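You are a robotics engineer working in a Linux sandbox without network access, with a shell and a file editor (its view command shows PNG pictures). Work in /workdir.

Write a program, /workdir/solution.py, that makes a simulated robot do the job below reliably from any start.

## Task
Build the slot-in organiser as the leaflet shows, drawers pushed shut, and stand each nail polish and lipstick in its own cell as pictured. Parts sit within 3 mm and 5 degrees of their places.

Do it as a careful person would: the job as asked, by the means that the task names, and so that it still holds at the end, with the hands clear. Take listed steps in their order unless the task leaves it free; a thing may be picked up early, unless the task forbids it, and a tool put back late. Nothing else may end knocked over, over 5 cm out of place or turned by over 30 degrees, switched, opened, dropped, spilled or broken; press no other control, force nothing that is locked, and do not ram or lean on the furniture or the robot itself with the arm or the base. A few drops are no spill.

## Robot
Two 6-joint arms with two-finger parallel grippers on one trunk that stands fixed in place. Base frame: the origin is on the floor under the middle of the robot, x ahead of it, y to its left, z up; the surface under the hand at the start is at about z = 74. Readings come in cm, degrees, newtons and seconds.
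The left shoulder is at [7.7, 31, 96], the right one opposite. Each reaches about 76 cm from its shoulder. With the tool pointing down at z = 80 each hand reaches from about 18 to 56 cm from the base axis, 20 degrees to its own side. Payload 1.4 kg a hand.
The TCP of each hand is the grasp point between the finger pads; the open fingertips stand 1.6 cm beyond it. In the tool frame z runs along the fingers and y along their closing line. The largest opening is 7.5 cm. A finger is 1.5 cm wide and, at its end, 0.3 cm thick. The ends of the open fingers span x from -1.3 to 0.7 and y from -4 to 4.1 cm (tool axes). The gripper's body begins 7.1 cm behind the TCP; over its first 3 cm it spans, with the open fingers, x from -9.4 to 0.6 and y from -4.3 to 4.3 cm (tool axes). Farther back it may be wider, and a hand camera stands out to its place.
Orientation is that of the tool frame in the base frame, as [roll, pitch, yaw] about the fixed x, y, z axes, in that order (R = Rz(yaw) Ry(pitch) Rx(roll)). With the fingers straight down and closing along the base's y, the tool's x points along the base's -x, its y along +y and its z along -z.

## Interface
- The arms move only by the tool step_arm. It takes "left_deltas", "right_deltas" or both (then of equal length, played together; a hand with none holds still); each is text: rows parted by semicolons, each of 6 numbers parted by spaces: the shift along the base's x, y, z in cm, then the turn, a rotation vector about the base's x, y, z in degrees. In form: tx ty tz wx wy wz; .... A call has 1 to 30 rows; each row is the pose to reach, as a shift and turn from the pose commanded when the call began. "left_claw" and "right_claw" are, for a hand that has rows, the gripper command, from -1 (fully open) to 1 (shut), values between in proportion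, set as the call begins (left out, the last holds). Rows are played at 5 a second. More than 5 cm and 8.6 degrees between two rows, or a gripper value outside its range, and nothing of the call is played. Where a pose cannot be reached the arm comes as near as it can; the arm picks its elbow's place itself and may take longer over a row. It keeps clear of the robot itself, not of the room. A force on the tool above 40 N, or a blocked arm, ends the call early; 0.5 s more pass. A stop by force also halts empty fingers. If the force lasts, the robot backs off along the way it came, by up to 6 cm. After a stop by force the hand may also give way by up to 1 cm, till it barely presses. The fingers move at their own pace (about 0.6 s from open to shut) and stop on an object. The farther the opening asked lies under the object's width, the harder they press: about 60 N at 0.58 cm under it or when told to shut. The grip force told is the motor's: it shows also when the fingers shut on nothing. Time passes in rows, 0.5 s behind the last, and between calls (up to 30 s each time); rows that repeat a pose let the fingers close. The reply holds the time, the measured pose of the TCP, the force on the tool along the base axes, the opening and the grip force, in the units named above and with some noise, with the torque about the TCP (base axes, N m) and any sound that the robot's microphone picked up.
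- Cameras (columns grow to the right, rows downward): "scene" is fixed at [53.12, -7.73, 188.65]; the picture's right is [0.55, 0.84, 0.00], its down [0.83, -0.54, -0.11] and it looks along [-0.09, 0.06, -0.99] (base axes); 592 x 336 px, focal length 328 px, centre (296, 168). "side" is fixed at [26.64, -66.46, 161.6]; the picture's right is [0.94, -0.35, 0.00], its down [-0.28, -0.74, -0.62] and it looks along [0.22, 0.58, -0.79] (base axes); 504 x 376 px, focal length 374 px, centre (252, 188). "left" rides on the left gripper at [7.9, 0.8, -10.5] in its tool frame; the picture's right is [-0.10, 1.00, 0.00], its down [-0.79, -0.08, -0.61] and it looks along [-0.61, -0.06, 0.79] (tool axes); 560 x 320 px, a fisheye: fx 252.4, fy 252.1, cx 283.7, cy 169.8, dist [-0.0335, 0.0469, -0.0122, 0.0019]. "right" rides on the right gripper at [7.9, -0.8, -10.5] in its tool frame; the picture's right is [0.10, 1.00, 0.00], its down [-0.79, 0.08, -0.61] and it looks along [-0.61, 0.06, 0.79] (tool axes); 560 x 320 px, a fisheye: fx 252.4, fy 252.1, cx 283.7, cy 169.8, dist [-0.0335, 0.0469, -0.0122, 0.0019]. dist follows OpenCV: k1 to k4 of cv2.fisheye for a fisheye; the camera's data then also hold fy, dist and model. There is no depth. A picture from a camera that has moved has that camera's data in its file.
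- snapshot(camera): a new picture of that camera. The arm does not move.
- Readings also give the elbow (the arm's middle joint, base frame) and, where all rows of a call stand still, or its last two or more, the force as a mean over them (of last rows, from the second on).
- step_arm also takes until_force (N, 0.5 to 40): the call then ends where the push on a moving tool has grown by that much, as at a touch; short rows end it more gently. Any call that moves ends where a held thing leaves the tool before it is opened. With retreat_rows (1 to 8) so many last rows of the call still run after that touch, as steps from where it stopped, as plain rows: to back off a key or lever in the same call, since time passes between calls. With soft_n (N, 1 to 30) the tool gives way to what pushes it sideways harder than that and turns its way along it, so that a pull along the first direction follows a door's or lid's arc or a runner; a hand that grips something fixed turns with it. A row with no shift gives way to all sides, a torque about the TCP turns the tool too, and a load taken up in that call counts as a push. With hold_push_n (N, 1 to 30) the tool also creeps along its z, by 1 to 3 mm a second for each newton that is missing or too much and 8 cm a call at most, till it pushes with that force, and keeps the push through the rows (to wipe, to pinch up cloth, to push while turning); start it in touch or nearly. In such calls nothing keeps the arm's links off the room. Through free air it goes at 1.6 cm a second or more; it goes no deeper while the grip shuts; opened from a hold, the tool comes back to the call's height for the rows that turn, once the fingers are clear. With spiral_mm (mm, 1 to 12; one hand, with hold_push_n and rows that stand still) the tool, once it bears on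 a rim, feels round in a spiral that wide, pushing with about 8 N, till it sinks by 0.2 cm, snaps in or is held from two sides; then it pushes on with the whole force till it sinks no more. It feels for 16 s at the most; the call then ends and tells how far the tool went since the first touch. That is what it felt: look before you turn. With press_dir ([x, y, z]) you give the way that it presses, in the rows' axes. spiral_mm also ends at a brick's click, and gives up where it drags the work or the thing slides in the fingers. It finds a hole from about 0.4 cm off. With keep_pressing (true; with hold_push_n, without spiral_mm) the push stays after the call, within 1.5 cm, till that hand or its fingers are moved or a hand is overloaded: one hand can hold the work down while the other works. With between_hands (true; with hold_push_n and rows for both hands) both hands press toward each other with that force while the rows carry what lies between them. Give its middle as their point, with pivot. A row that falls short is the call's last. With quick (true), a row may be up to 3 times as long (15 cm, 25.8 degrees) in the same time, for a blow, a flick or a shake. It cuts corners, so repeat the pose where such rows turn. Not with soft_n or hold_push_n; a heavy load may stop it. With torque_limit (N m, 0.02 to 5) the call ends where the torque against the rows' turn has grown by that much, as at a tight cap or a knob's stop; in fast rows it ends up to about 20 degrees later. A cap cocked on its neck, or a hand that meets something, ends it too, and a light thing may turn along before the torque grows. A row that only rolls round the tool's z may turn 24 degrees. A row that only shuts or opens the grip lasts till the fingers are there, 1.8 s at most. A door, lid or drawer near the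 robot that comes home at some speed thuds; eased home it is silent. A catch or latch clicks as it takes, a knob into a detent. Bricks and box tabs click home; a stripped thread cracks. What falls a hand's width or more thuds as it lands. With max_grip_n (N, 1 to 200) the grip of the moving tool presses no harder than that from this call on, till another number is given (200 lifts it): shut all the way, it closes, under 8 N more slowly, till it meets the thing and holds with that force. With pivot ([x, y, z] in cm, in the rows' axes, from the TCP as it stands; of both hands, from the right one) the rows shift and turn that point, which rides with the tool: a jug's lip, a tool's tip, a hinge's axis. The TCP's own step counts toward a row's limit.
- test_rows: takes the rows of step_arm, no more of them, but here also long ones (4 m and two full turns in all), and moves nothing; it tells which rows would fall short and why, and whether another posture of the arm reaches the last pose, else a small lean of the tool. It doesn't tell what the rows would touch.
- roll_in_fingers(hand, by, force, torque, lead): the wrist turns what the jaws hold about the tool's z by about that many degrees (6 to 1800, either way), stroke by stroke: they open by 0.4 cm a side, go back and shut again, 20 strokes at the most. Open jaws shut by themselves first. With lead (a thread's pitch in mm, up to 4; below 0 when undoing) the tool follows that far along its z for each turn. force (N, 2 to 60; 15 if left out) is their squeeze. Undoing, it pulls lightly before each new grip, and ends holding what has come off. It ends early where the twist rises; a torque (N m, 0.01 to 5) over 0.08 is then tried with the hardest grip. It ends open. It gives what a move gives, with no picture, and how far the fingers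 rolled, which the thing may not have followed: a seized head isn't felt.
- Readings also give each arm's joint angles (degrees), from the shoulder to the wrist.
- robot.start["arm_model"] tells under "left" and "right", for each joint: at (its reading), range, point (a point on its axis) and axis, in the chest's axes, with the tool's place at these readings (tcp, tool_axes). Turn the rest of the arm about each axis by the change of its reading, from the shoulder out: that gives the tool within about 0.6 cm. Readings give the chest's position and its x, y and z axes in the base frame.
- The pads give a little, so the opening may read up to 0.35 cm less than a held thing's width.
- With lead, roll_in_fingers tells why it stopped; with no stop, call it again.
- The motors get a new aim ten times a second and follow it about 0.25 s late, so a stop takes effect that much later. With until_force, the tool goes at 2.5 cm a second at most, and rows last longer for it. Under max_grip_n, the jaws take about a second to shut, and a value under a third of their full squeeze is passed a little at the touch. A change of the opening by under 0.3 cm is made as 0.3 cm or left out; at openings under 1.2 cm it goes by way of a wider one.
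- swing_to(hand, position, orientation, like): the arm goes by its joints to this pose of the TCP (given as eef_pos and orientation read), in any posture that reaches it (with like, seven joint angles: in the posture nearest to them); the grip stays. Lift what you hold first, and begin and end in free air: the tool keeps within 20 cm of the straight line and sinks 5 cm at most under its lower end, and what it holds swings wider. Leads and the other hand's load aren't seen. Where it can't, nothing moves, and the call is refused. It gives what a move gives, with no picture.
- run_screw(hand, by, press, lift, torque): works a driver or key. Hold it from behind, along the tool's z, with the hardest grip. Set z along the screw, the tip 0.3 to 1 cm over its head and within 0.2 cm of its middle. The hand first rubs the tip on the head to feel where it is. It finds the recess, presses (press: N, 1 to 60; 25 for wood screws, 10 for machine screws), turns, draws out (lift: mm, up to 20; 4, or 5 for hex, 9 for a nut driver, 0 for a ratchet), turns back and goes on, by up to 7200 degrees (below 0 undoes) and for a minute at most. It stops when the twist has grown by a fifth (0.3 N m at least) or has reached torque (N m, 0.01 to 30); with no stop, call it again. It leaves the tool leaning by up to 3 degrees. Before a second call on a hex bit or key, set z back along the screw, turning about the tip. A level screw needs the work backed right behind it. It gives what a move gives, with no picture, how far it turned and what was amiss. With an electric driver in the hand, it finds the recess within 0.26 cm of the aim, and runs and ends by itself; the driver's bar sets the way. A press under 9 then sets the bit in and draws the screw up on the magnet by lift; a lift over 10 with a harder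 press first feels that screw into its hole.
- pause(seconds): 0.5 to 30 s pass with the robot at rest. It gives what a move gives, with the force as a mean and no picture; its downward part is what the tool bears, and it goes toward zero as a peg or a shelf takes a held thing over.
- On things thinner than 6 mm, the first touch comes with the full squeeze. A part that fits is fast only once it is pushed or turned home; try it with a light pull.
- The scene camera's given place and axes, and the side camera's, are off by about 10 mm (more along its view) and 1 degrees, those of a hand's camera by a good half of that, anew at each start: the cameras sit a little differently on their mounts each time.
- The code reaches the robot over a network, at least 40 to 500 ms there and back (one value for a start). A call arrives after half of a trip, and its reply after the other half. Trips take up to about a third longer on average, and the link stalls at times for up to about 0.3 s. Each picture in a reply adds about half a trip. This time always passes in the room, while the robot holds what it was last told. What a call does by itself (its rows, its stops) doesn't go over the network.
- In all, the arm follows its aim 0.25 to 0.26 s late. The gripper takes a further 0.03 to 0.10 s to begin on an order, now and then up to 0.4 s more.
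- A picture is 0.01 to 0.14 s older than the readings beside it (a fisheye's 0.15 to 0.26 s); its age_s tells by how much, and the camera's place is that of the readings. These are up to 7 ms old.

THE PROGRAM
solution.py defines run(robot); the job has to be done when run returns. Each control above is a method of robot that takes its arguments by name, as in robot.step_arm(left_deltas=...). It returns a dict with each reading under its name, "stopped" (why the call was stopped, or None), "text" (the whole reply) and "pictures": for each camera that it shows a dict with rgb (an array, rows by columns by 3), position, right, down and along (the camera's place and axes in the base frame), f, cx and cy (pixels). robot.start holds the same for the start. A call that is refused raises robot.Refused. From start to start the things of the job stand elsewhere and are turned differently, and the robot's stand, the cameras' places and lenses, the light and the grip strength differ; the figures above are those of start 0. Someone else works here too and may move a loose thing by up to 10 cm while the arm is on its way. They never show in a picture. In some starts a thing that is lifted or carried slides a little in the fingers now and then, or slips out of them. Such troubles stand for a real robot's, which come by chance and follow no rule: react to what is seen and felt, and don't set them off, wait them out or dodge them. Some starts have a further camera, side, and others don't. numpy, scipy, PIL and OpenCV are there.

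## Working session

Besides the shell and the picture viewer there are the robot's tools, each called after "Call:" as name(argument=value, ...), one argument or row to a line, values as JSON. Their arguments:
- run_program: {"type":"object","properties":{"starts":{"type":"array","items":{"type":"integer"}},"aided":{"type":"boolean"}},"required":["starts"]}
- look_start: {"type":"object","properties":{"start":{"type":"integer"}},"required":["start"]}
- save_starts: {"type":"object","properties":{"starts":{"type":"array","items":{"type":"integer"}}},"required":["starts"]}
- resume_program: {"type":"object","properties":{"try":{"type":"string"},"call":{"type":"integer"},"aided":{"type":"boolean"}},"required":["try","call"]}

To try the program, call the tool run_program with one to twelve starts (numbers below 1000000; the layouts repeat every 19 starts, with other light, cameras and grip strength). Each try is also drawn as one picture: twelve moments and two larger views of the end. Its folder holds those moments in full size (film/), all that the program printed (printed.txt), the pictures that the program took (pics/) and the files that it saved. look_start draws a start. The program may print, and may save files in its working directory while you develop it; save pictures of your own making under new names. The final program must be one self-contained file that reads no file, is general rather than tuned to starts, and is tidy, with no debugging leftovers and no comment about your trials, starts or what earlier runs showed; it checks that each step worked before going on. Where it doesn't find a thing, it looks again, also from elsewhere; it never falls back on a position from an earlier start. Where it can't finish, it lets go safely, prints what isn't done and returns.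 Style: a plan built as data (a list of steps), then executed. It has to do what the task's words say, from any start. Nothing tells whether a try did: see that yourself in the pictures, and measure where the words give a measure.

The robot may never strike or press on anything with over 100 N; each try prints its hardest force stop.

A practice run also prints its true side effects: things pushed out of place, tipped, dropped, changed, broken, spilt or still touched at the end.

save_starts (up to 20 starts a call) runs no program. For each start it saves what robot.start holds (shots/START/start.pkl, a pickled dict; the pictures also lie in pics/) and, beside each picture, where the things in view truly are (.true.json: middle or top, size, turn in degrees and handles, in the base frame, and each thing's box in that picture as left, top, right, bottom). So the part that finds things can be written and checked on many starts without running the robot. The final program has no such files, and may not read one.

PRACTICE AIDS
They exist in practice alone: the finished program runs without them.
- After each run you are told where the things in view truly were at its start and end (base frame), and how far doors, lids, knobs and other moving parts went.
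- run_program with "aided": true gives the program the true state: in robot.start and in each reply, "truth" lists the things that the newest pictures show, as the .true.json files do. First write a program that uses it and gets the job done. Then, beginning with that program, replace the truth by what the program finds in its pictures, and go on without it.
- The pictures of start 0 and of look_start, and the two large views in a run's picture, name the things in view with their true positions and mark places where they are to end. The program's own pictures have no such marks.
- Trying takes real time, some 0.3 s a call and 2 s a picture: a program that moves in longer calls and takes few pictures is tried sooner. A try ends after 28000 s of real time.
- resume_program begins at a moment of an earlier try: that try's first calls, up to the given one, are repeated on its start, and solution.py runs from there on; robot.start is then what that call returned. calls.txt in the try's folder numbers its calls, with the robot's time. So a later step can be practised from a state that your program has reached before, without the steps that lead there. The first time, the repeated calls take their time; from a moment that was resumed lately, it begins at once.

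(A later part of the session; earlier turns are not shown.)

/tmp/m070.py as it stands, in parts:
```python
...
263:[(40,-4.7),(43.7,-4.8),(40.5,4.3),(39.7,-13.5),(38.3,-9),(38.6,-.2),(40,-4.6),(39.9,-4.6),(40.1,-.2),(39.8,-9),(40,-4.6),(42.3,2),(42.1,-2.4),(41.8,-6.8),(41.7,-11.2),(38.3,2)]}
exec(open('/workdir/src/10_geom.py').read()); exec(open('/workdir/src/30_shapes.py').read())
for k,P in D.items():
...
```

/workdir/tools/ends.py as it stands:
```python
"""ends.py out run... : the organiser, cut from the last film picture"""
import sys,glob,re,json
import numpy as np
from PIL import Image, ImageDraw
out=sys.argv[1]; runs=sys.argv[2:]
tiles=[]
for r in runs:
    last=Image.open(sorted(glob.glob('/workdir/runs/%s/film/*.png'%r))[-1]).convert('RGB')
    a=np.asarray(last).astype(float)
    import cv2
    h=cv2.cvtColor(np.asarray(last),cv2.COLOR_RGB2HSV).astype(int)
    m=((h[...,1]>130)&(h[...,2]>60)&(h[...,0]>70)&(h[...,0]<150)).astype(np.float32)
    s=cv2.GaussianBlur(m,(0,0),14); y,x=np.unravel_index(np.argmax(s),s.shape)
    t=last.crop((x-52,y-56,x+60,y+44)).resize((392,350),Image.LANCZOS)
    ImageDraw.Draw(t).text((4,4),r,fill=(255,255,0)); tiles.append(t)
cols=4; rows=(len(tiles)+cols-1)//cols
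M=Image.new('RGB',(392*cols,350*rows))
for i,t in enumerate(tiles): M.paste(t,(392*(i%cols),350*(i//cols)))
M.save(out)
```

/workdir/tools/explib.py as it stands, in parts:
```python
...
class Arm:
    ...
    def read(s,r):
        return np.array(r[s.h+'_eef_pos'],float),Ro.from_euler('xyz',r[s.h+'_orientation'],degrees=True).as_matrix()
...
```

Call:
run_program(
  starts=[264,265,266,267,268,269,270,271,272,273,274,275],
)

```text
start 264: the program ran to its end; ended at 1628 s after 706 calls; force stops 0; side effects: none; picture: runs/072_start264/film.png
truly, at the start (base frame, cm): organiser base middle [54.4, -6.6, 75.0], turned -157.0 degrees; back panel middle [63.7, 31.5, 77.5], turned -90.0 degrees; side panel middle [59.3, 37.8, 77.5], turned -90.0 degrees; side panel middle [59.3, 25.2, 77.5], turned -90.0 degrees; small drawer middle [49.8, -26.5, 76.7], turned -86.0 degrees; small drawer middle [50.6, -38.5, 76.7], turned -86.0 degrees; top deck middle [63.0, -31.7, 76.2], turned -86.0 degrees; long divider middle [54.9, 31.5, 76.0], turned -90.0 degrees; short divider middle [50.7, 37.5, 76.0], turned -90.0 degrees; short divider middle [50.7, 25.5, 76.0], turned -90.0 degrees; short divider middle [46.5, 31.5, 76.0], turned -90.0 degrees; teal nail polish middle [34.0, -45.5, 78.0], turned 155.0 degrees; yellow nail polish middle [37.5, -7.2, 78.0], turned -50.0 degrees; blue nail polish middle [42.1, -41.7, 78.5], turned -86.0 degrees; green nail polish middle [41.4, -30.2, 78.5], turned -86.0 degrees; red lipstick middle [45.2, 42.9, 78.2], turned 21.0 degrees
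truly, at the end (base frame, cm): organiser base middle [39.9, 1.7, 75.0], turned -91.0 degrees; back panel middle [43.6, 1.6, 77.8], turned -91.0 degrees; side panel middle [40.1, 10.6, 77.8], turned -1.0 degrees; side panel middle [39.9, -7.2, 77.8], turned -1.0 degrees; small drawer middle [38.3, -2.6, 77.8], turned -91.0 degrees; small drawer middle [38.4, 6.1, 77.8], turned -91.0 degrees; top deck middle [39.9, 1.7, 81.9], turned -91.0 degrees; long divider middle [39.9, 1.7, 82.7], turned 89.0 degrees; short divider middle [39.9, 6.1, 82.7], turned 179.0 degrees; short divider middle [39.8, -2.7, 82.7], turned -1.0 degrees; short divider middle [39.9, 1.7, 82.7], turned 179.0 degrees; teal nail polish middle [42.1, 8.3, 85.2], turned -86.0 degrees; yellow nail polish middle [42.0, 3.8, 85.2], turned -52.0 degrees; blue nail polish middle [41.9, -0.3, 85.2], turned 17.0 degrees; green nail polish middle [41.8, -4.9, 85.2], turned -73.0 degrees; red lipstick middle [37.9, 8.4, 84.9], turned 6.0 degrees
The organiser is built and filled.

start 265: the program ran to its end; ended at 1376 s after 731 calls; force stops 0; side effects: none; picture: runs/072_start265/film.png
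truly, at the start (base frame, cm): organiser base middle [58.8, -7.8, 75.0], turned 84.0 degrees; back panel middle [70.5, 24.6, 77.5], turned -92.0 degrees; side panel middle [66.3, 31.0, 77.5], turned -92.0 degrees; side panel middle [66.0, 18.4, 77.5], turned -92.0 degrees; small drawer middle [54.5, -32.1, 76.7], turned -96.0 degrees; small drawer middle [53.2, -44.1, 76.7], turned -96.0 degrees; top deck middle [66.6, -39.4, 76.2], turned -96.0 degrees; long divider middle [61.7, 24.9, 76.0], turned -92.0 degrees; short divider middle [57.7, 31.0, 76.0], turned -92.0 degrees; short divider middle [57.4, 19.0, 76.0], turned -92.0 degrees; short divider middle [53.3, 25.1, 76.0], turned -92.0 degrees; teal nail polish middle [45.0, -40.1, 78.5], turned -96.0 degrees; yellow nail polish middle [43.7, -20.4, 78.0], turned 81.0 degrees; blue nail polish middle [44.4, -45.9, 78.5], turned -96.0 degrees; green nail polish middle [45.6, -34.3, 78.5], turned -96.0 degrees; red lipstick middle [39.3, 25.4, 77.7], turned -140.0 degrees
truly, at the end (base frame, cm): organiser base middle [43.9, -1.2, 75.0], turned -88.0 degrees; back panel middle [47.5, -1.1, 77.8], turned -88.0 degrees; side panel middle [43.7, 7.7, 77.8], turned 1.0 degrees; side panel middle [44.2, -10.1, 77.8], turned 2.0 degrees; small drawer middle [42.4, -5.6, 77.8], turned -89.0 degrees; small drawer middle [42.2, 3.1, 77.8], turned -88.0 degrees; top deck middle [43.8, -1.1, 81.9], turned -88.0 degrees; long divider middle [43.8, -1.1, 82.7], turned -88.0 degrees; short divider middle [43.7, 3.2, 82.7], turned -178.0 degrees; short divider middle [43.9, -5.5, 82.7], turned 2.0 degrees; short divider middle [43.8, -1.1, 82.7], turned 2.0 degrees; teal nail polish middle [45.8, 5.5, 85.2], turned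 -51.0 degrees; yellow nail polish middle [45.9, 1.2, 85.2], turned 112.0 degrees; blue nail polish middle [46.0, -3.2, 85.2], turned -5.0 degrees; green nail polish middle [46.0, -7.7, 85.2], turned -96.0 degrees; red lipstick middle [41.5, 5.4, 84.9], turned 147.0 degrees
The organiser is built and filled.

start 266: the program ran to its end; ended at 1386 s after 740 calls; force stops 1, the hardest at 40 N; side effects: none; picture: runs/072_start266/film.png
truly, at the start (base frame, cm): organiser base middle [51.7, -5.2, 75.0], turned 14.0 degrees; back panel middle [63.7, 26.5, 77.5], turned -90.0 degrees; side panel middle [59.3, 32.8, 77.5], turned -90.0 degrees; side panel middle [59.3, 20.2, 77.5], turned -90.0 degrees; small drawer middle [47.7, -30.5, 76.7], turned -90.0 degrees; small drawer middle [47.7, -42.5, 76.7], turned -90.0 degrees; top deck middle [60.5, -36.5, 76.2], turned -90.0 degrees; long divider middle [54.9, 26.5, 76.0], turned -90.0 degrees; short divider middle [50.7, 32.5, 76.0], turned -90.0 degrees; short divider middle [50.7, 20.5, 76.0], turned -90.0 degrees; short divider middle [46.5, 26.5, 76.0], turned -90.0 degrees; teal nail polish middle [33.6, -36.9, 78.0], turned 130.0 degrees; yellow nail polish middle [41.2, -21.6, 78.0], turned -24.0 degrees; blue nail polish middle [33.9, -42.9, 78.0], turned -93.0 degrees; green nail polish middle [39.7, -37.6, 78.5], turned -81.0 degrees; red lipstick middle [55.0, 12.0, 77.7], turned 39.0 degrees
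truly, at the end (base frame, cm): organiser base middle [40.4, 0.1, 75.0], turned -90.0 degrees; back panel middle [44.1, 0.1, 77.8], turned -90.0 degrees; side panel middle [40.4, 9.0, 77.8], turned 0.0 degrees; side panel middle [40.5, -8.8, 77.8], turned 0.0 degrees; small drawer middle [38.8, -4.2, 77.8], turned -90.0 degrees; small drawer middle [38.8, 4.5, 77.8], turned -90.0 degrees; top deck middle [40.3, 0.2, 81.9], turned -90.0 degrees; long divider middle [40.3, 0.2, 82.7], turned -90.0 degrees; short divider middle [40.3, 4.6, 82.7], turned -180.0 degrees; short divider middle [40.4, -4.2, 82.7], turned 0.0 degrees; short divider middle [40.4, 0.2, 82.7], turned 0.0 degrees; teal nail polish middle [42.3, 6.8, 85.2], turned -125.0 degrees; yellow nail polish middle [42.3, 2.4, 85.2], turned 80.0 degrees; blue nail polish middle [42.4, -2.0, 85.2], turned -48.0 degrees; green nail polish middle [42.5, -6.5, 85.2], turned 131.0 degrees; red lipstick middle [38.3, 6.8, 84.9], turned -144.0 degrees
The organiser is built and filled.

start 267: the program ran to its end; ended at 1343 s after 684 calls; force stops 0; side effects: none; picture: runs/072_start267/film.png
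truly, at the start (base frame, cm): organiser base middle [45.2, -2.8, 75.0], turned -19.0 degrees; back panel middle [58.7, 21.5, 77.5], turned -90.0 degrees; side panel middle [54.3, 27.8, 77.5], turned -90.0 degrees; side panel middle [54.3, 15.2, 77.5], turned -90.0 degrees; small drawer middle [41.2, -38.2, 76.7], turned 90.0 degrees; small drawer middle [41.5, -48.1, 76.7], turned -92.0 degrees; top deck middle [54.5, -42.6, 76.2], turned -92.0 degrees; long divider middle [49.9, 21.5, 76.0], turned -90.0 degrees; short divider middle [45.7, 27.5, 76.0], turned -90.0 degrees; short divider middle [45.7, 15.5, 76.0], turned -90.0 degrees; short divider middle [41.5, 21.5, 76.0], turned -90.0 degrees; teal nail polish middle [33.0, -44.6, 78.5], turned -92.0 degrees; yellow nail polish middle [33.4, -21.8, 78.0], turned 62.0 degrees; blue nail polish middle [32.8, -50.4, 78.5], turned -92.0 degrees; green nail polish middle [33.3, -38.8, 78.5], turned -92.0 degrees; red lipstick middle [38.4, 32.8, 78.2], turned 89.0 degrees
truly, at the end (base frame, cm): organiser base middle [40.0, -5.2, 75.0], turned -106.0 degrees; back panel middle [43.6, -6.1, 77.8], turned -106.0 degrees; side panel middle [42.5, 3.4, 77.8], turned -16.0 degrees; side panel middle [37.7, -13.7, 77.8], turned -16.0 degrees; small drawer middle [39.7, -0.4, 77.8], turned -106.0 degrees; small drawer middle [37.3, -9.0, 77.8], turned -106.0 degrees; top deck middle [40.0, -5.1, 81.9], turned -106.0 degrees; long divider middle [40.0, -5.0, 82.7], turned -106.0 degrees; short divider middle [41.2, -0.8, 82.7], turned -16.0 degrees; short divider middle [38.8, -9.3, 82.7], turned -16.0 degrees; short divider middle [40.0, -5.1, 82.7], turned -16.0 degrees; teal nail polish middle [43.8, 0.7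, 85.2], turned 43.0 degrees; yellow nail polish middle [42.6, -3.4, 85.2], turned 46.0 degrees; blue nail polish middle [41.3, -7.7, 85.2], turned 56.0 degrees; green nail polish middle [40.3, -11.9, 85.2], turned 145.0 degrees; red lipstick middle [39.8, 1.7, 84.9], turned 72.0 degrees
The organiser is built and filled.

start 268: the program ran to its end; ended at 1519 s after 854 calls; force stops 0; side effects: none; picture: runs/072_start268/film.png
truly, at the start (base frame, cm): organiser base middle [58.3, -0.3, 75.0], turned -169.0 degrees; back panel middle [68.7, 29.4, 77.5], turned -92.0 degrees; side panel middle [64.6, 35.9, 77.5], turned -92.0 degrees; side panel middle [64.0, 23.3, 77.5], turned -92.0 degrees; small drawer middle [54.9, -23.3, 76.7], turned -90.0 degrees; small drawer middle [54.9, -35.3, 76.7], turned -90.0 degrees; top deck middle [67.7, -29.3, 76.2], turned -90.0 degrees; long divider middle [59.9, 29.8, 76.0], turned -92.0 degrees; short divider middle [56.0, 36.0, 76.0], turned -92.0 degrees; short divider middle [55.5, 24.0, 76.0], turned -92.0 degrees; short divider middle [51.5, 30.1, 76.0], turned -92.0 degrees; teal nail polish middle [46.3, -32.3, 78.5], turned -90.0 degrees; yellow nail polish middle [46.3, -20.7, 78.5], turned -90.0 degrees; blue nail polish middle [41.4, -42.1, 78.0], turned 54.0 degrees; green nail polish middle [41.1, -28.2, 78.0], turned 155.0 degrees; red lipstick middle [54.1, 44.4, 77.7], turned 72.0 degrees
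truly, at the end (base frame, cm): organiser base middle [41.5, 1.6, 75.0], turned -93.0 degrees; back panel middle [45.1, 1.4, 77.8], turned 87.0 degrees; side panel middle [42.0, 10.5, 77.8], turned -3.0 degrees; side panel middle [41.1, -7.3, 77.8], turned -3.0 degrees; small drawer middle [39.7, -2.7, 77.8], turned -93.0 degrees; small drawer middle [40.1, 6.1, 77.8], turned -93.0 degrees; top deck middle [41.4, 1.6, 81.9], turned -93.0 degrees; long divider middle [41.4, 1.6, 82.7], turned 87.0 degrees; short divider middle [41.7, 6.0, 82.7], turned 177.0 degrees; short divider middle [41.2, -2.8, 82.7], turned -3.0 degrees; short divider middle [41.4, 1.6, 82.7], turned 177.0 degrees; teal nail polish middle [43.9, 8.1, 85.2], turned -17.0 degrees; yellow nail polish middle [43.7, 3.7, 85.2], turned -48.0 degrees; blue nail polish middle [43.4, -0.6, 85.2], turned 126.0 degrees; green nail polish middle [43.2, -5.0, 85.2], turned -119.0 degrees; red lipstick middle [39.7, 8.2, 84.9], turned -141.0 degrees
The organiser is built and filled.

start 269: the program ran to its end; ended at 1309 s after 699 calls; force stops 0; side effects: none; picture: runs/072_start269/film.png
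truly, at the start (base frame, cm): organiser base middle [50.3, -9.8, 75.0], turned -174.0 degrees; back panel middle [58.7, 21.5, 77.5], turned -90.0 degrees; side panel middle [54.3, 27.8, 77.5], turned -90.0 degrees; side panel middle [54.3, 15.2, 77.5], turned -90.0 degrees; small drawer middle [43.4, -37.1, 76.7], turned -94.0 degrees; small drawer middle [42.6, -49.1, 76.7], turned -94.0 degrees; top deck middle [55.7, -43.9, 76.2], turned -94.0 degrees; long divider middle [49.9, 21.5, 76.0], turned -90.0 degrees; short divider middle [45.7, 27.5, 76.0], turned -90.0 degrees; short divider middle [45.7, 15.5, 76.0], turned -90.0 degrees; short divider middle [41.5, 21.5, 76.0], turned -90.0 degrees; teal nail polish middle [29.1, -27.4, 78.0], turned 18.0 degrees; yellow nail polish middle [35.0, -33.8, 78.5], turned -94.0 degrees; blue nail polish middle [32.4, -47.1, 78.5], turned 71.0 degrees; green nail polish middle [34.6, -39.6, 78.5], turned -94.0 degrees; red lipstick middle [63.9, 29.0, 77.7], turned 162.0 degrees
truly, at the end (base frame, cm): organiser base middle [38.3, -6.8, 75.0], turned -107.0 degrees; back panel middle [41.9, -7.8, 77.8], turned -107.0 degrees; side panel middle [41.0, 1.7, 77.8], turned -17.0 degrees; side panel middle [35.8, -15.3, 77.8], turned -17.0 degrees; small drawer middle [38.1, -2.1, 77.8], turned -107.0 degrees; small drawer middle [35.6, -10.6, 77.8], turned -107.0 degrees; top deck middle [38.3, -6.7, 81.9], turned -107.0 degrees; long divider middle [38.3, -6.7, 82.7], turned -107.0 degrees; short divider middle [39.6, -2.5, 82.7], turned -17.0 degrees; short divider middle [37.0, -10.9, 82.7], turned -17.0 degrees; short divider middle [38.3, -6.7, 82.7], turned -17.0 degrees; teal nail polish middle [42.2,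 -1.1, 85.2], turned 121.0 degrees; yellow nail polish middle [41.0, -5.2, 85.2], turned -96.0 degrees; blue nail polish middle [39.6, -9.4, 85.2], turned -141.0 degrees; green nail polish middle [38.4, -13.6, 85.2], turned 130.0 degrees; red lipstick middle [38.4, 0.1, 84.9], turned 100.0 degrees
The organiser is built and filled.

start 270: the program ran to its end; ended at 1307 s after 740 calls; force stops 0; side effects: none; picture: runs/072_start270/film.png
truly, at the start (base frame, cm): organiser base middle [61.0, -3.2, 75.0], turned -118.0 degrees; back panel middle [68.7, 26.5, 77.5], turned -90.0 degrees; side panel middle [64.3, 32.8, 77.5], turned -90.0 degrees; side panel middle [64.3, 20.2, 77.5], turned -90.0 degrees; small drawer middle [42.3, -15.7, 76.2], turned -175.0 degrees; small drawer middle [54.8, -42.1, 76.7], turned -90.0 degrees; top deck middle [67.6, -36.1, 76.2], turned -90.0 degrees; long divider middle [59.9, 26.5, 76.0], turned -90.0 degrees; short divider middle [55.7, 32.5, 76.0], turned -90.0 degrees; short divider middle [55.7, 20.5, 76.0], turned -90.0 degrees; short divider middle [51.5, 26.5, 76.0], turned -90.0 degrees; teal nail polish middle [59.3, -50.9, 78.0], turned -52.0 degrees; yellow nail polish middle [46.2, -27.4, 78.5], turned -90.0 degrees; blue nail polish middle [39.0, -29.4, 78.0], turned -100.0 degrees; green nail polish middle [52.2, -34.1, 78.5], turned -20.0 degrees; red lipstick middle [48.7, 29.8, 78.2], turned 93.0 degrees
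truly, at the end (base frame, cm): organiser base middle [41.7, -0.2, 75.0], turned -92.0 degrees; back panel middle [45.4, -0.3, 77.8], turned -92.0 degrees; side panel middle [42.1, 8.7, 77.8], turned -2.0 degrees; side panel middle [41.6, -9.1, 77.8], turned -2.0 degrees; small drawer middle [40.1, -4.5, 77.8], turned -92.0 degrees; small drawer middle [40.3, 4.2, 77.8], turned -92.0 degrees; top deck middle [41.7, -0.2, 81.9], turned -91.0 degrees; long divider middle [41.7, -0.2, 82.7], turned -91.0 degrees; short divider middle [41.8, 4.2, 82.7], turned 179.0 degrees; short divider middle [41.6, -4.6, 82.7], turned -1.0 degrees; short divider middle [41.7, -0.2, 82.7], turned -1.0 degrees; teal nail polish middle [43.9, 6.3, 85.2], turned 8.0 degrees; yellow nail polish middle [43.9, 1.9, 85.2], turned 90.0 degrees; blue nail polish middle [43.7, -2.3, 85.2], turned 19.0 degrees; green nail polish middle [43.7, -6.8, 85.2], turned -21.0 degrees; red lipstick middle [39.9, 6.4, 84.9], turned 106.0 degrees
The organiser is built and filled.

start 271: the program ran to its end; ended at 1556 s after 766 calls; force stops 0; side effects: none; picture: runs/072_start271/film.png
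truly, at the start (base frame, cm): organiser base middle [52.6, -8.7, 75.0], turned 80.0 degrees; back panel middle [63.7, 26.5, 77.5], turned -90.0 degrees; side panel middle [59.3, 32.8, 77.5], turned -90.0 degrees; side panel middle [59.3, 20.2, 77.5], turned -90.0 degrees; small drawer middle [49.2, -33.0, 76.7], turned -93.0 degrees; small drawer middle [49.2, -44.5, 76.7], turned 8.0 degrees; top deck middle [61.6, -39.7, 76.2], turned -93.0 degrees; long divider middle [54.9, 26.5, 76.0], turned -90.0 degrees; short divider middle [50.7, 32.5, 76.0], turned -90.0 degrees; short divider middle [50.7, 20.5, 76.0], turned -90.0 degrees; short divider middle [46.5, 26.5, 76.0], turned -90.0 degrees; teal nail polish middle [35.5, -29.2, 78.0], turned 152.0 degrees; yellow nail polish middle [40.7, -29.8, 78.5], turned -93.0 degrees; blue nail polish middle [40.0, -48.8, 78.5], turned -153.0 degrees; green nail polish middle [40.4, -35.6, 78.5], turned -93.0 degrees; red lipstick middle [37.9, 31.9, 78.2], turned -134.0 degrees
truly, at the end (base frame, cm): organiser base middle [40.2, -0.1, 75.0], turned -91.0 degrees; back panel middle [43.9, -0.1, 77.8], turned -91.0 degrees; side panel middle [40.4, 8.8, 77.8], turned -1.0 degrees; side panel middle [40.2, -9.0, 77.8], turned -1.0 degrees; small drawer middle [38.6, -4.4, 77.8], turned -91.0 degrees; small drawer middle [38.7, 4.4, 77.8], turned -91.0 degrees; top deck middle [40.2, 0.0, 81.9], turned -90.0 degrees; long divider middle [40.2, 0.0, 82.7], turned -90.0 degrees; short divider middle [40.2, 4.4, 82.7], turned 180.0 degrees; short divider middle [40.1, -4.4, 82.7], turned 0.0 degrees; short divider middle [40.1, 0.0, 82.7], turned 0.0 degrees; teal nail polish middle [42.3, 6.5, 85.2], turned -133.0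 degrees; yellow nail polish middle [42.2, 2.1, 85.2], turned 72.0 degrees; blue nail polish middle [42.3, -2.2, 85.2], turned -33.0 degrees; green nail polish middle [42.2, -6.6, 85.2], turned 118.0 degrees; red lipstick middle [38.1, 6.6, 84.9], turned 166.0 degrees
The organiser is built and filled.

start 272: the program ran to its end; ended at 1660 s after 853 calls; force stops 0; side effects: none; picture: runs/072_start272/film.png
truly, at the start (base frame, cm): organiser base middle [59.4, -4.1, 75.0], turned 103.0 degrees; back panel middle [68.7, 26.5, 77.5], turned -90.0 degrees; side panel middle [64.3, 32.8, 77.5], turned -90.0 degrees; side panel middle [64.3, 20.2, 77.5], turned -90.0 degrees; small drawer middle [43.4, -11.6, 76.2], turned -46.0 degrees; small drawer middle [50.9, -44.7, 76.7], turned -99.0 degrees; top deck middle [64.5, -40.9, 76.2], turned -99.0 degrees; long divider middle [59.9, 26.5, 76.0], turned -90.0 degrees; short divider middle [55.7, 32.5, 76.0], turned -90.0 degrees; short divider middle [55.7, 20.5, 76.0], turned -90.0 degrees; short divider middle [51.5, 26.5, 76.0], turned -90.0 degrees; teal nail polish middle [47.9, -37.1, 78.5], turned -103.0 degrees; yellow nail polish middle [53.8, -32.7, 78.5], turned -177.0 degrees; blue nail polish middle [42.3, -44.0, 78.5], turned -84.0 degrees; green nail polish middle [42.6, -35.5, 78.5], turned 24.0 degrees; red lipstick middle [52.9, 18.7, 78.2], turned 174.0 degrees
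truly, at the end (base frame, cm): organiser base middle [41.2, -2.7, 75.0], turned -93.0 degrees; back panel middle [44.9, -2.9, 77.8], turned -93.0 degrees; side panel middle [41.7, 6.2, 77.8], turned -3.0 degrees; side panel middle [40.9, -11.6, 77.8], turned -3.0 degrees; small drawer middle [39.4, -7.0, 77.8], turned -93.0 degrees; small drawer middle [39.9, 1.8, 77.8], turned -93.0 degrees; top deck middle [41.2, -2.7, 81.9], turned -93.0 degrees; long divider middle [41.2, -2.7, 82.7], turned -93.0 degrees; short divider middle [41.4, 1.7, 82.7], turned 177.0 degrees; short divider middle [41.0, -7.1, 82.7], turned -3.0 degrees; short divider middle [41.2, -2.7, 82.7], turned -3.0 degrees; teal nail polish middle [43.6, 3.7, 85.2], turned -45.0 degrees; yellow nail polish middle [43.3, -0.7, 85.2], turned -89.0 degrees; blue nail polish middle [43.1, -4.9, 85.2], turned -56.0 degrees; green nail polish middle [43.1, -9.4, 85.2], turned -129.0 degrees; red lipstick middle [39.5, 4.0, 84.9], turned 8.0 degrees
The organiser is built and filled.

start 273: the program ran to its end; ended at 1668 s after 823 calls; force stops 0; side effects: none; picture: runs/072_start273/film.png
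truly, at the start (base frame, cm): organiser base middle [51.5, -13.1, 75.0], turned -31.0 degrees; back panel middle [68.6, 15.6, 77.5], turned -91.0 degrees; side panel middle [64.4, 22.0, 77.5], turned -91.0 degrees; side panel middle [64.0, 9.4, 77.5], turned -91.0 degrees; small drawer middle [54.0, -42.5, 76.7], turned -92.0 degrees; small drawer middle [53.6, -54.5, 76.7], turned -92.0 degrees; top deck middle [66.6, -48.9, 76.2], turned -92.0 degrees; long divider middle [59.8, 15.8, 76.0], turned -91.0 degrees; short divider middle [55.7, 21.9, 76.0], turned -91.0 degrees; short divider middle [55.4, 9.9, 76.0], turned -91.0 degrees; short divider middle [51.4, 16.1, 76.0], turned -91.0 degrees; teal nail polish middle [44.8, -53.6, 78.5], turned -95.0 degrees; yellow nail polish middle [42.5, -29.5, 78.0], turned 44.0 degrees; blue nail polish middle [39.9, -45.4, 78.0], turned -90.0 degrees; green nail polish middle [45.3, -45.4, 78.5], turned -92.0 degrees; red lipstick middle [52.4, 25.6, 78.2], turned 171.0 degrees
truly, at the end (base frame, cm): organiser base middle [47.5, -12.5, 75.0], turned -137.0 degrees; back panel middle [50.0, -15.2, 77.8], turned -137.0 degrees; side panel middle [54.1, -6.4, 77.8], turned -47.0 degrees; side panel middle [41.1, -18.6, 77.8], turned -47.0 degrees; small drawer middle [43.3, -14.3, 77.8], turned -137.0 degrees; small drawer middle [49.7, -8.3, 77.8], turned -137.0 degrees; top deck middle [47.5, -12.5, 81.9], turned -136.0 degrees; long divider middle [47.5, -12.5, 82.7], turned -136.0 degrees; short divider middle [50.7, -9.5, 82.7], turned 134.0 degrees; short divider middle [44.4, -15.5, 82.7], turned 134.0 degrees; short divider middle [47.5, -12.5, 82.7], turned 134.0 degrees; teal nail polish middle [53.8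, -9.4, 85.2], turned -68.0 degrees; yellow nail polish middle [50.6, -12.4, 85.2], turned 102.0 degrees; blue nail polish middle [47.3, -15.5, 85.2], turned -48.0 degrees; green nail polish middle [44.3, -18.4, 85.2], turned -33.0 degrees; red lipstick middle [50.8, -6.3, 84.9], turned 100.0 degrees
The organiser is built and filled.

start 274: the program ran to its end; ended at 1320 s after 702 calls; force stops 0; side effects: none; picture: runs/072_start274/film.png
truly, at the start (base frame, cm): organiser base middle [43.1, -15.1, 75.0], turned 147.0 degrees; back panel middle [59.8, 20.1, 77.5], turned -92.0 degrees; side panel middle [55.6, 26.6, 77.5], turned -92.0 degrees; side panel middle [55.2, 14.0, 77.5], turned -92.0 degrees; small drawer middle [42.7, -35.5, 76.7], turned -90.0 degrees; small drawer middle [42.7, -47.5, 76.7], turned -90.0 degrees; top deck middle [55.5, -41.5, 76.2], turned -90.0 degrees; long divider middle [51.0, 20.4, 76.0], turned -92.0 degrees; short divider middle [47.0, 26.5, 76.0], turned -92.0 degrees; short divider middle [46.6, 14.5, 76.0], turned -92.0 degrees; short divider middle [42.6, 20.7, 76.0], turned -92.0 degrees; teal nail polish middle [33.4, -56.4, 78.0], turned 123.0 degrees; yellow nail polish middle [32.6, -30.8, 78.5], turned -78.0 degrees; blue nail polish middle [34.1, -50.2, 78.5], turned -90.0 degrees; green nail polish middle [28.6, -36.7, 78.0], turned -161.0 degrees; red lipstick middle [36.5, 23.8, 78.2], turned -92.0 degrees
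truly, at the end (base frame, cm): organiser base middle [40.4, -7.9, 75.0], turned -107.0 degrees; back panel middle [44.0, -8.9, 77.8], turned -107.0 degrees; side panel middle [43.0, 0.6, 77.8], turned -17.0 degrees; side panel middle [38.0, -16.4, 77.8], turned -17.0 degrees; small drawer middle [40.2, -3.2, 77.8], turned -107.0 degrees; small drawer middle [37.7, -11.6, 77.8], turned -107.0 degrees; top deck middle [40.4, -7.9, 81.9], turned -106.0 degrees; long divider middle [40.4, -7.9, 82.7], turned 74.0 degrees; short divider middle [41.7, -3.6, 82.7], turned 164.0 degrees; short divider middle [39.2, -12.1, 82.7], turned -16.0 degrees; short divider middle [40.4, -7.9, 82.7], turned -16.0 degrees; teal nail polish middle [44.3, -2.1, 85.2], turned -119.0 degrees; yellow nail polish middle [43.1, -6.2, 85.2], turned -63.0 degrees; blue nail polish middle [41.8, -10.6, 85.2], turned -47.0 degrees; green nail polish middle [40.5, -14.7, 85.2], turned -162.0 degrees; red lipstick middle [40.3, -1.1, 84.9], turned -154.0 degrees
The organiser is built and filled.

start 275: the program ran to its end; ended at 1560 s after 790 calls; force stops 0; side effects: none; picture: runs/072_start275/film.png
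truly, at the start (base frame, cm): organiser base middle [54.6, -2.6, 75.0], turned -101.0 degrees; back panel middle [63.7, 31.5, 77.5], turned -90.0 degrees; side panel middle [59.3, 37.8, 77.5], turned -90.0 degrees; side panel middle [59.3, 25.2, 77.5], turned -90.0 degrees; small drawer middle [37.9, -1.5, 76.2], turned -121.0 degrees; small drawer middle [48.9, -39.3, 76.7], turned -89.0 degrees; top deck middle [61.6, -33.1, 76.2], turned -89.0 degrees; long divider middle [54.9, 31.5, 76.0], turned -90.0 degrees; short divider middle [50.7, 37.5, 76.0], turned -90.0 degrees; short divider middle [50.7, 25.5, 76.0], turned -90.0 degrees; short divider middle [46.5, 31.5, 76.0], turned -90.0 degrees; teal nail polish middle [34.9, -31.7, 78.0], turned 80.0 degrees; yellow nail polish middle [47.7, -27.8, 78.5], turned 107.0 degrees; blue nail polish middle [39.7, -38.9, 78.5], turned -77.0 degrees; green nail polish middle [40.2, -30.5, 78.5], turned -89.0 degrees; red lipstick middle [38.4, 31.7, 78.2], turned 92.0 degrees
truly, at the end (base frame, cm): organiser base middle [40.5, 2.9, 75.0], turned -91.0 degrees; back panel middle [44.2, 2.9, 77.8], turned -91.0 degrees; side panel middle [40.7, 11.8, 77.8], turned -1.0 degrees; side panel middle [40.5, -6.0, 77.8], turned -1.0 degrees; small drawer middle [38.9, -1.4, 77.8], turned -91.0 degrees; small drawer middle [39.0, 7.3, 77.8], turned -91.0 degrees; top deck middle [40.5, 2.9, 81.9], turned -90.0 degrees; long divider middle [40.5, 2.9, 82.7], turned 90.0 degrees; short divider middle [40.5, 7.3, 82.7], turned 180.0 degrees; short divider middle [40.5, -1.5, 82.7], turned 0.0 degrees; short divider middle [40.5, 2.9, 82.7], turned 180.0 degrees; teal nail polish middle [42.7, 9.6, 85.2], turned 79.0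 degrees; yellow nail polish middle [42.5, 5.2, 85.2], turned 167.0 degrees; blue nail polish middle [42.6, 0.8, 85.2], turned 42.0 degrees; green nail polish middle [42.5, -3.7, 85.2], turned 31.0 degrees; red lipstick middle [38.4, 9.6, 84.9], turned -134.0 degrees
The organiser is built and filled.
```

```bash
cd /workdir; python3 - <<'EOF'
s=open('/tmp/m070.py').read()
i,j=s.index('D={'),s.index("exec(open")
new='''D={264:[(39.9,1.7),(43.6,1.6),(40.1,10.6),(39.9,-7.2),(38.3,-2.6),(38.4,6.1),(39.9,1.7),(39.9,1.7),(39.9,6.1),(39.8,-2.7),(39.9,1.7),(42.1,8.3),(42,3.8),(41.9,-.3),(41.8,-4.9),(37.9,8.4)],
265:[(43.9,-1.2),(47.5,-1.1),(43.7,7.7),(44.2,-10.1),(42.4,-5.6),(42.2,3.1),(43.8,-1.1),(43.8,-1.1),(43.7,3.2),(43.9,-5.5),(43.8,-1.1),(45.8,5.5),(45.9,1.2),(46,-3.2),(46,-7.7),(41.5,5.4)],
266:[(40.4,.1),(44.1,.1),(40.4,9),(40.5,-8.8),(38.8,-4.2),(38.8,4.5),(40.3,.2),(40.3,.2),(40.3,4.6),(40.4,-4.2),(40.4,.2),(42.3,6.8),(42.3,2.4),(42.4,-2),(42.5,-6.5),(38.3,6.8)],
267:[(40,-5.2),(43.6,-6.1),(42.5,3.4),(37.7,-13.7),(39.7,-.4),(37.3,-9),(40,-5.1),(40,-5),(41.2,-.8),(38.8,-9.3),(40,-5.1),(43.8,.7),(42.6,-3.4),(41.3,-7.7),(40.3,-11.9),(39.8,1.7)],
268:[(41.5,1.6),(45.1,1.4),(42,10.5),(41.1,-7.3),(39.7,-2.7),(40.1,6.1),(41.4,1.6),(41.4,1.6),(41.7,6),(41.2,-2.8),(41.4,1.6),(43.9,8.1),(43.7,3.7),(43.4,-.6),(43.2,-5),(39.7,8.2)],
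269:[(38.3,-6.8),(41.9,-7.8),(41,1.7),(35.8,-15.3),(38.1,-2.1),(35.6,-10.6),(38.3,-6.7),(38.3,-6.7),(39.6,-2.5),(37,-10.9),(38.3,-6.7),(42.2,-1.1),(41,-5.2),(39.6,-9.4),(38.4,-13.6),(38.4,.1)],
270:[(41.7,-.2),(45.4,-.3),(42.1,8.7),(41.6,-9.1),(40.1,-4.5),(40.3,4.2),(41.7,-.2),(41.7,-.2),(41.8,4.2),(41.6,-4.6),(41.7,-.2),(43.9,6.3),(43.9,1.9),(43.7,-2.3),(43.7,-6.8),(39.9,6.4)],
271:[(40.2,-.1),(43.9,-.1),(40.4,8.8),(40.2,-9),(38.6,-4.4),(38.7,4.4),(40.2,0),(40.2,0),(40.2,4.4),(40.1,-4.4),(40.1,0),(42.3,6.5),(42.2,2.1),(42.3,-2.2),(42.2,-6.6),(38.1,6.6)],
272:[(41.2,-2.7),(44.9,-2.9),(41.7,6.2),(40.9,-11.6),(39.4,-7),(39.9,1.8),(41.2,-2.7),(41.2,-2.7),(41.4,1.7),(41,-7.1),(41.2,-2.7),(43.6,3.7),(43.3,-.7),(43.1,-4.9),(43.1,-9.4),(39.5,4)],
273:[(47.5,-12.5),(50,-15.2),(54.1,-6.4),(41.1,-18.6),(43.3,-14.3),(49.7,-8.3),(47.5,-12.5),(47.5,-12.5),(50.7,-9.5),(44.4,-15.5),(47.5,-12.5),(53.8,-9.4),(50.6,-12.4),(47.3,-15.5),(44.3,-18.4),(50.8,-6.3)],
274:[(40.4,-7.9),(44,-8.9),(43,.6),(38,-16.4),(40.2,-3.2),(37.7,-11.6),(40.4,-7.9),(40.4,-7.9),(41.7,-3.6),(39.2,-12.1),(40.4,-7.9),(44.3,-2.1),(43.1,-6.2),(41.8,-10.6),(40.5,-14.7),(40.3,-1.1)],
275:[(40.5,2.9),(44.2,2.9),(40.7,11.8),(40.5,-6),(38.9,-1.4),(39,7.3),(40.5,2.9),(40.5,2.9),(40.5,7.3),(40.5,-1.5),(40.5,2.9),(42.7,9.6),(42.5,5.2),(42.6,.8),(42.5,-3.7),(38.4,9.6)]}
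'''
exec(s[:i]+new+s[j:])
EOF
sed 's/(x-52,y-56,x+60,y+44)/(x-73,y-65,x+73,y+65)/' tools/ends.py > /tmp/ends_wide.py; python3 /tmp/ends_wide.py v/out.png $(cd runs; ls -d 072_*)
cmp solution.py /tmp/final_c25b.py && cmp solution.py runs/072_start275/solution.py && echo "solution.py is the version that was run"; grep -v -E "step_arm$|snapshot$|swing_to$" runs/072_start266/calls.txt | head
```

```text
264 yaw -90.6 parts max 0.9 mm bottles [1.1 0.8 2.2 0.8 1.3]
265 yaw -88.4 parts max 1.4 mm bottles [1.3 1.2 1.  1.2 0.7]
266 yaw -89.7 parts max 1.6 mm bottles [0.6 0.7 0.1 1.8 0.8]
267 yaw -105.7 parts max 1.7 mm bottles [0.6 1.1 0.9 1.  0.9]
268 yaw -92.9 parts max 1.3 mm bottles [1.4 1.4 1.2 0.9 0.5]
269 yaw -107.0 parts max 1.0 mm bottles [0.7 1.  0.2 0.7 1.6]
270 yaw -91.6 parts max 0.5 mm bottles [0.3 1.  1.6 1.3 0.7]
271 yaw -90.6 parts max 1.1 mm bottles [0.3 0.9 1.1 0.6 0.9]
272 yaw -92.6 parts max 1.1 mm bottles [0.8 1.2 1.  1.6 0.8]
273 yaw -136.8 parts max 1.1 mm bottles [1.7 1.3 0.  1.9 2.3]
274 yaw -106.4 parts max 1.0 mm bottles [1.3 2.  0.6 0.6 0.6]
275 yaw -90.6 parts max 0.9 mm bottles [1.9 1.4 1.4 0.4 1.8]
solution.py is the version that was run
```

View /workdir/v/out.png

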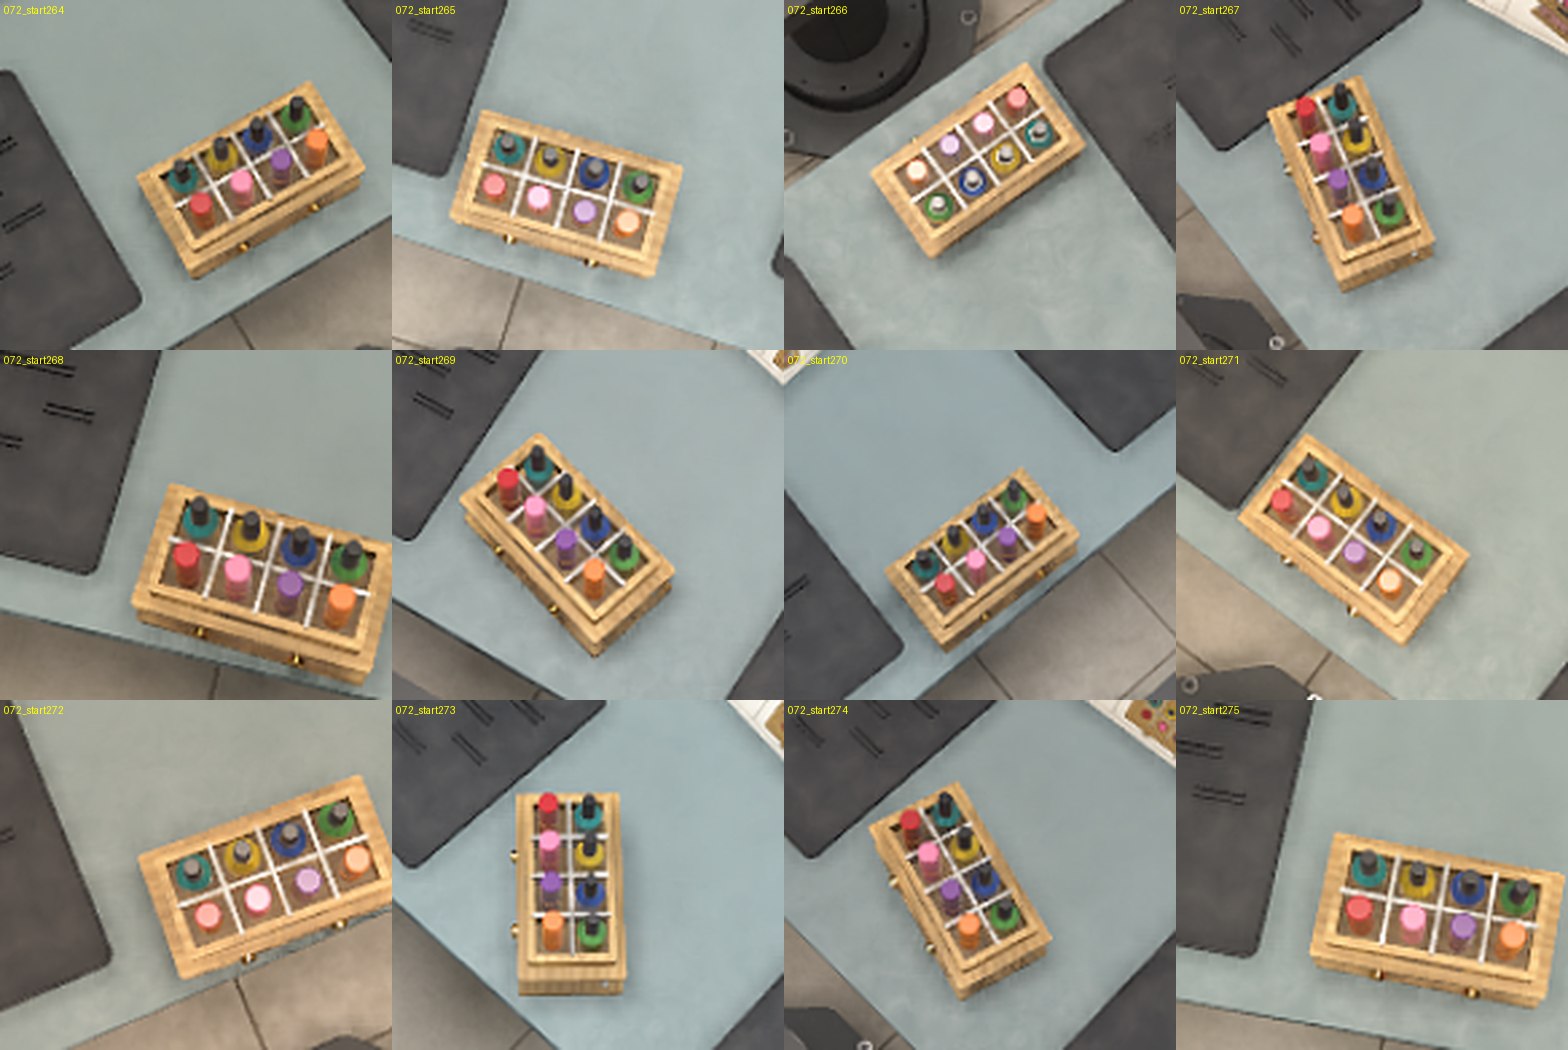

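View /workdir/runs/072_start266/film.png

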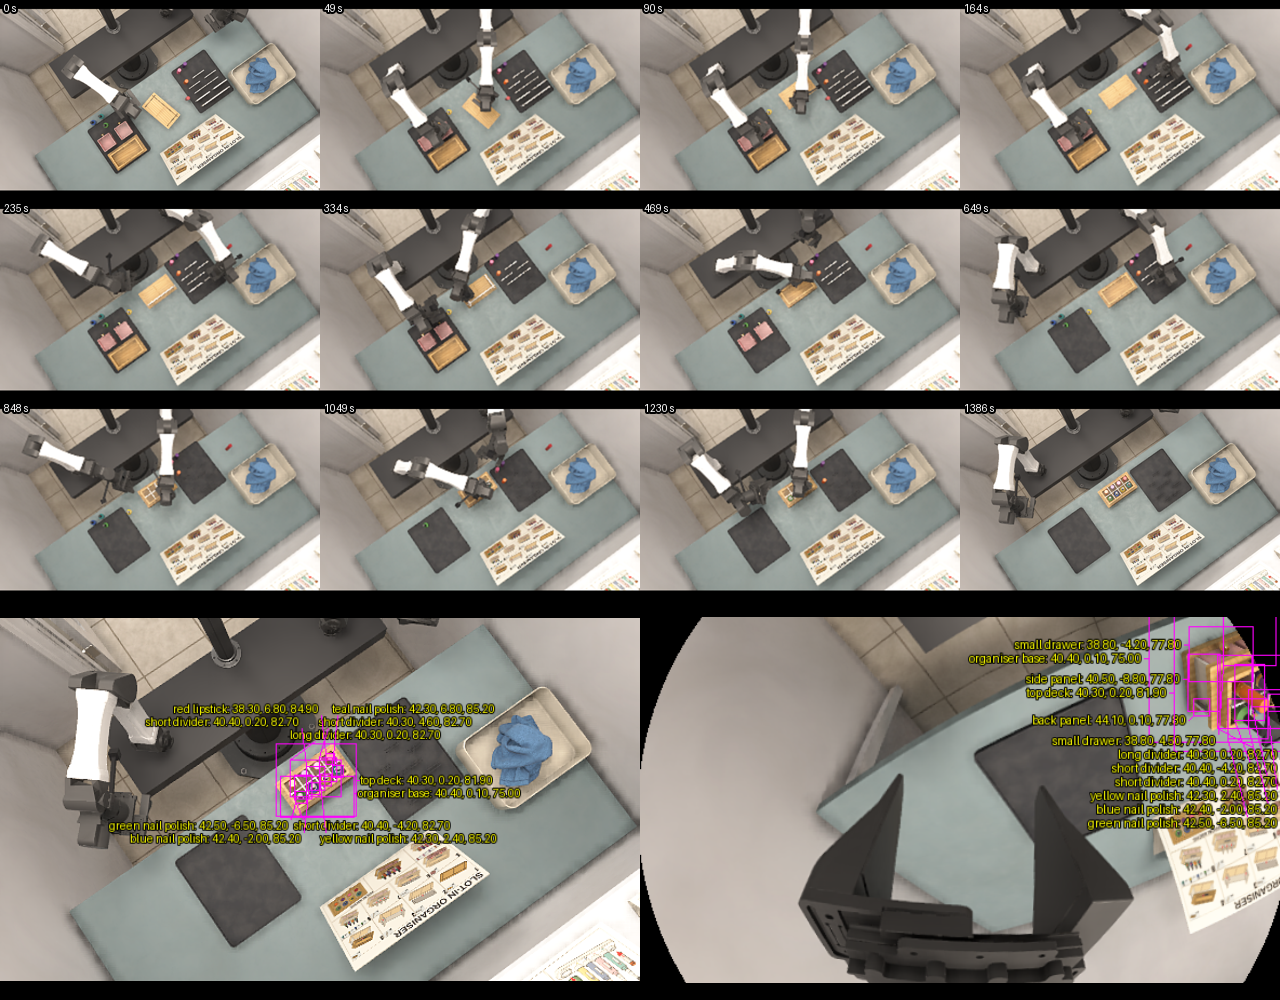

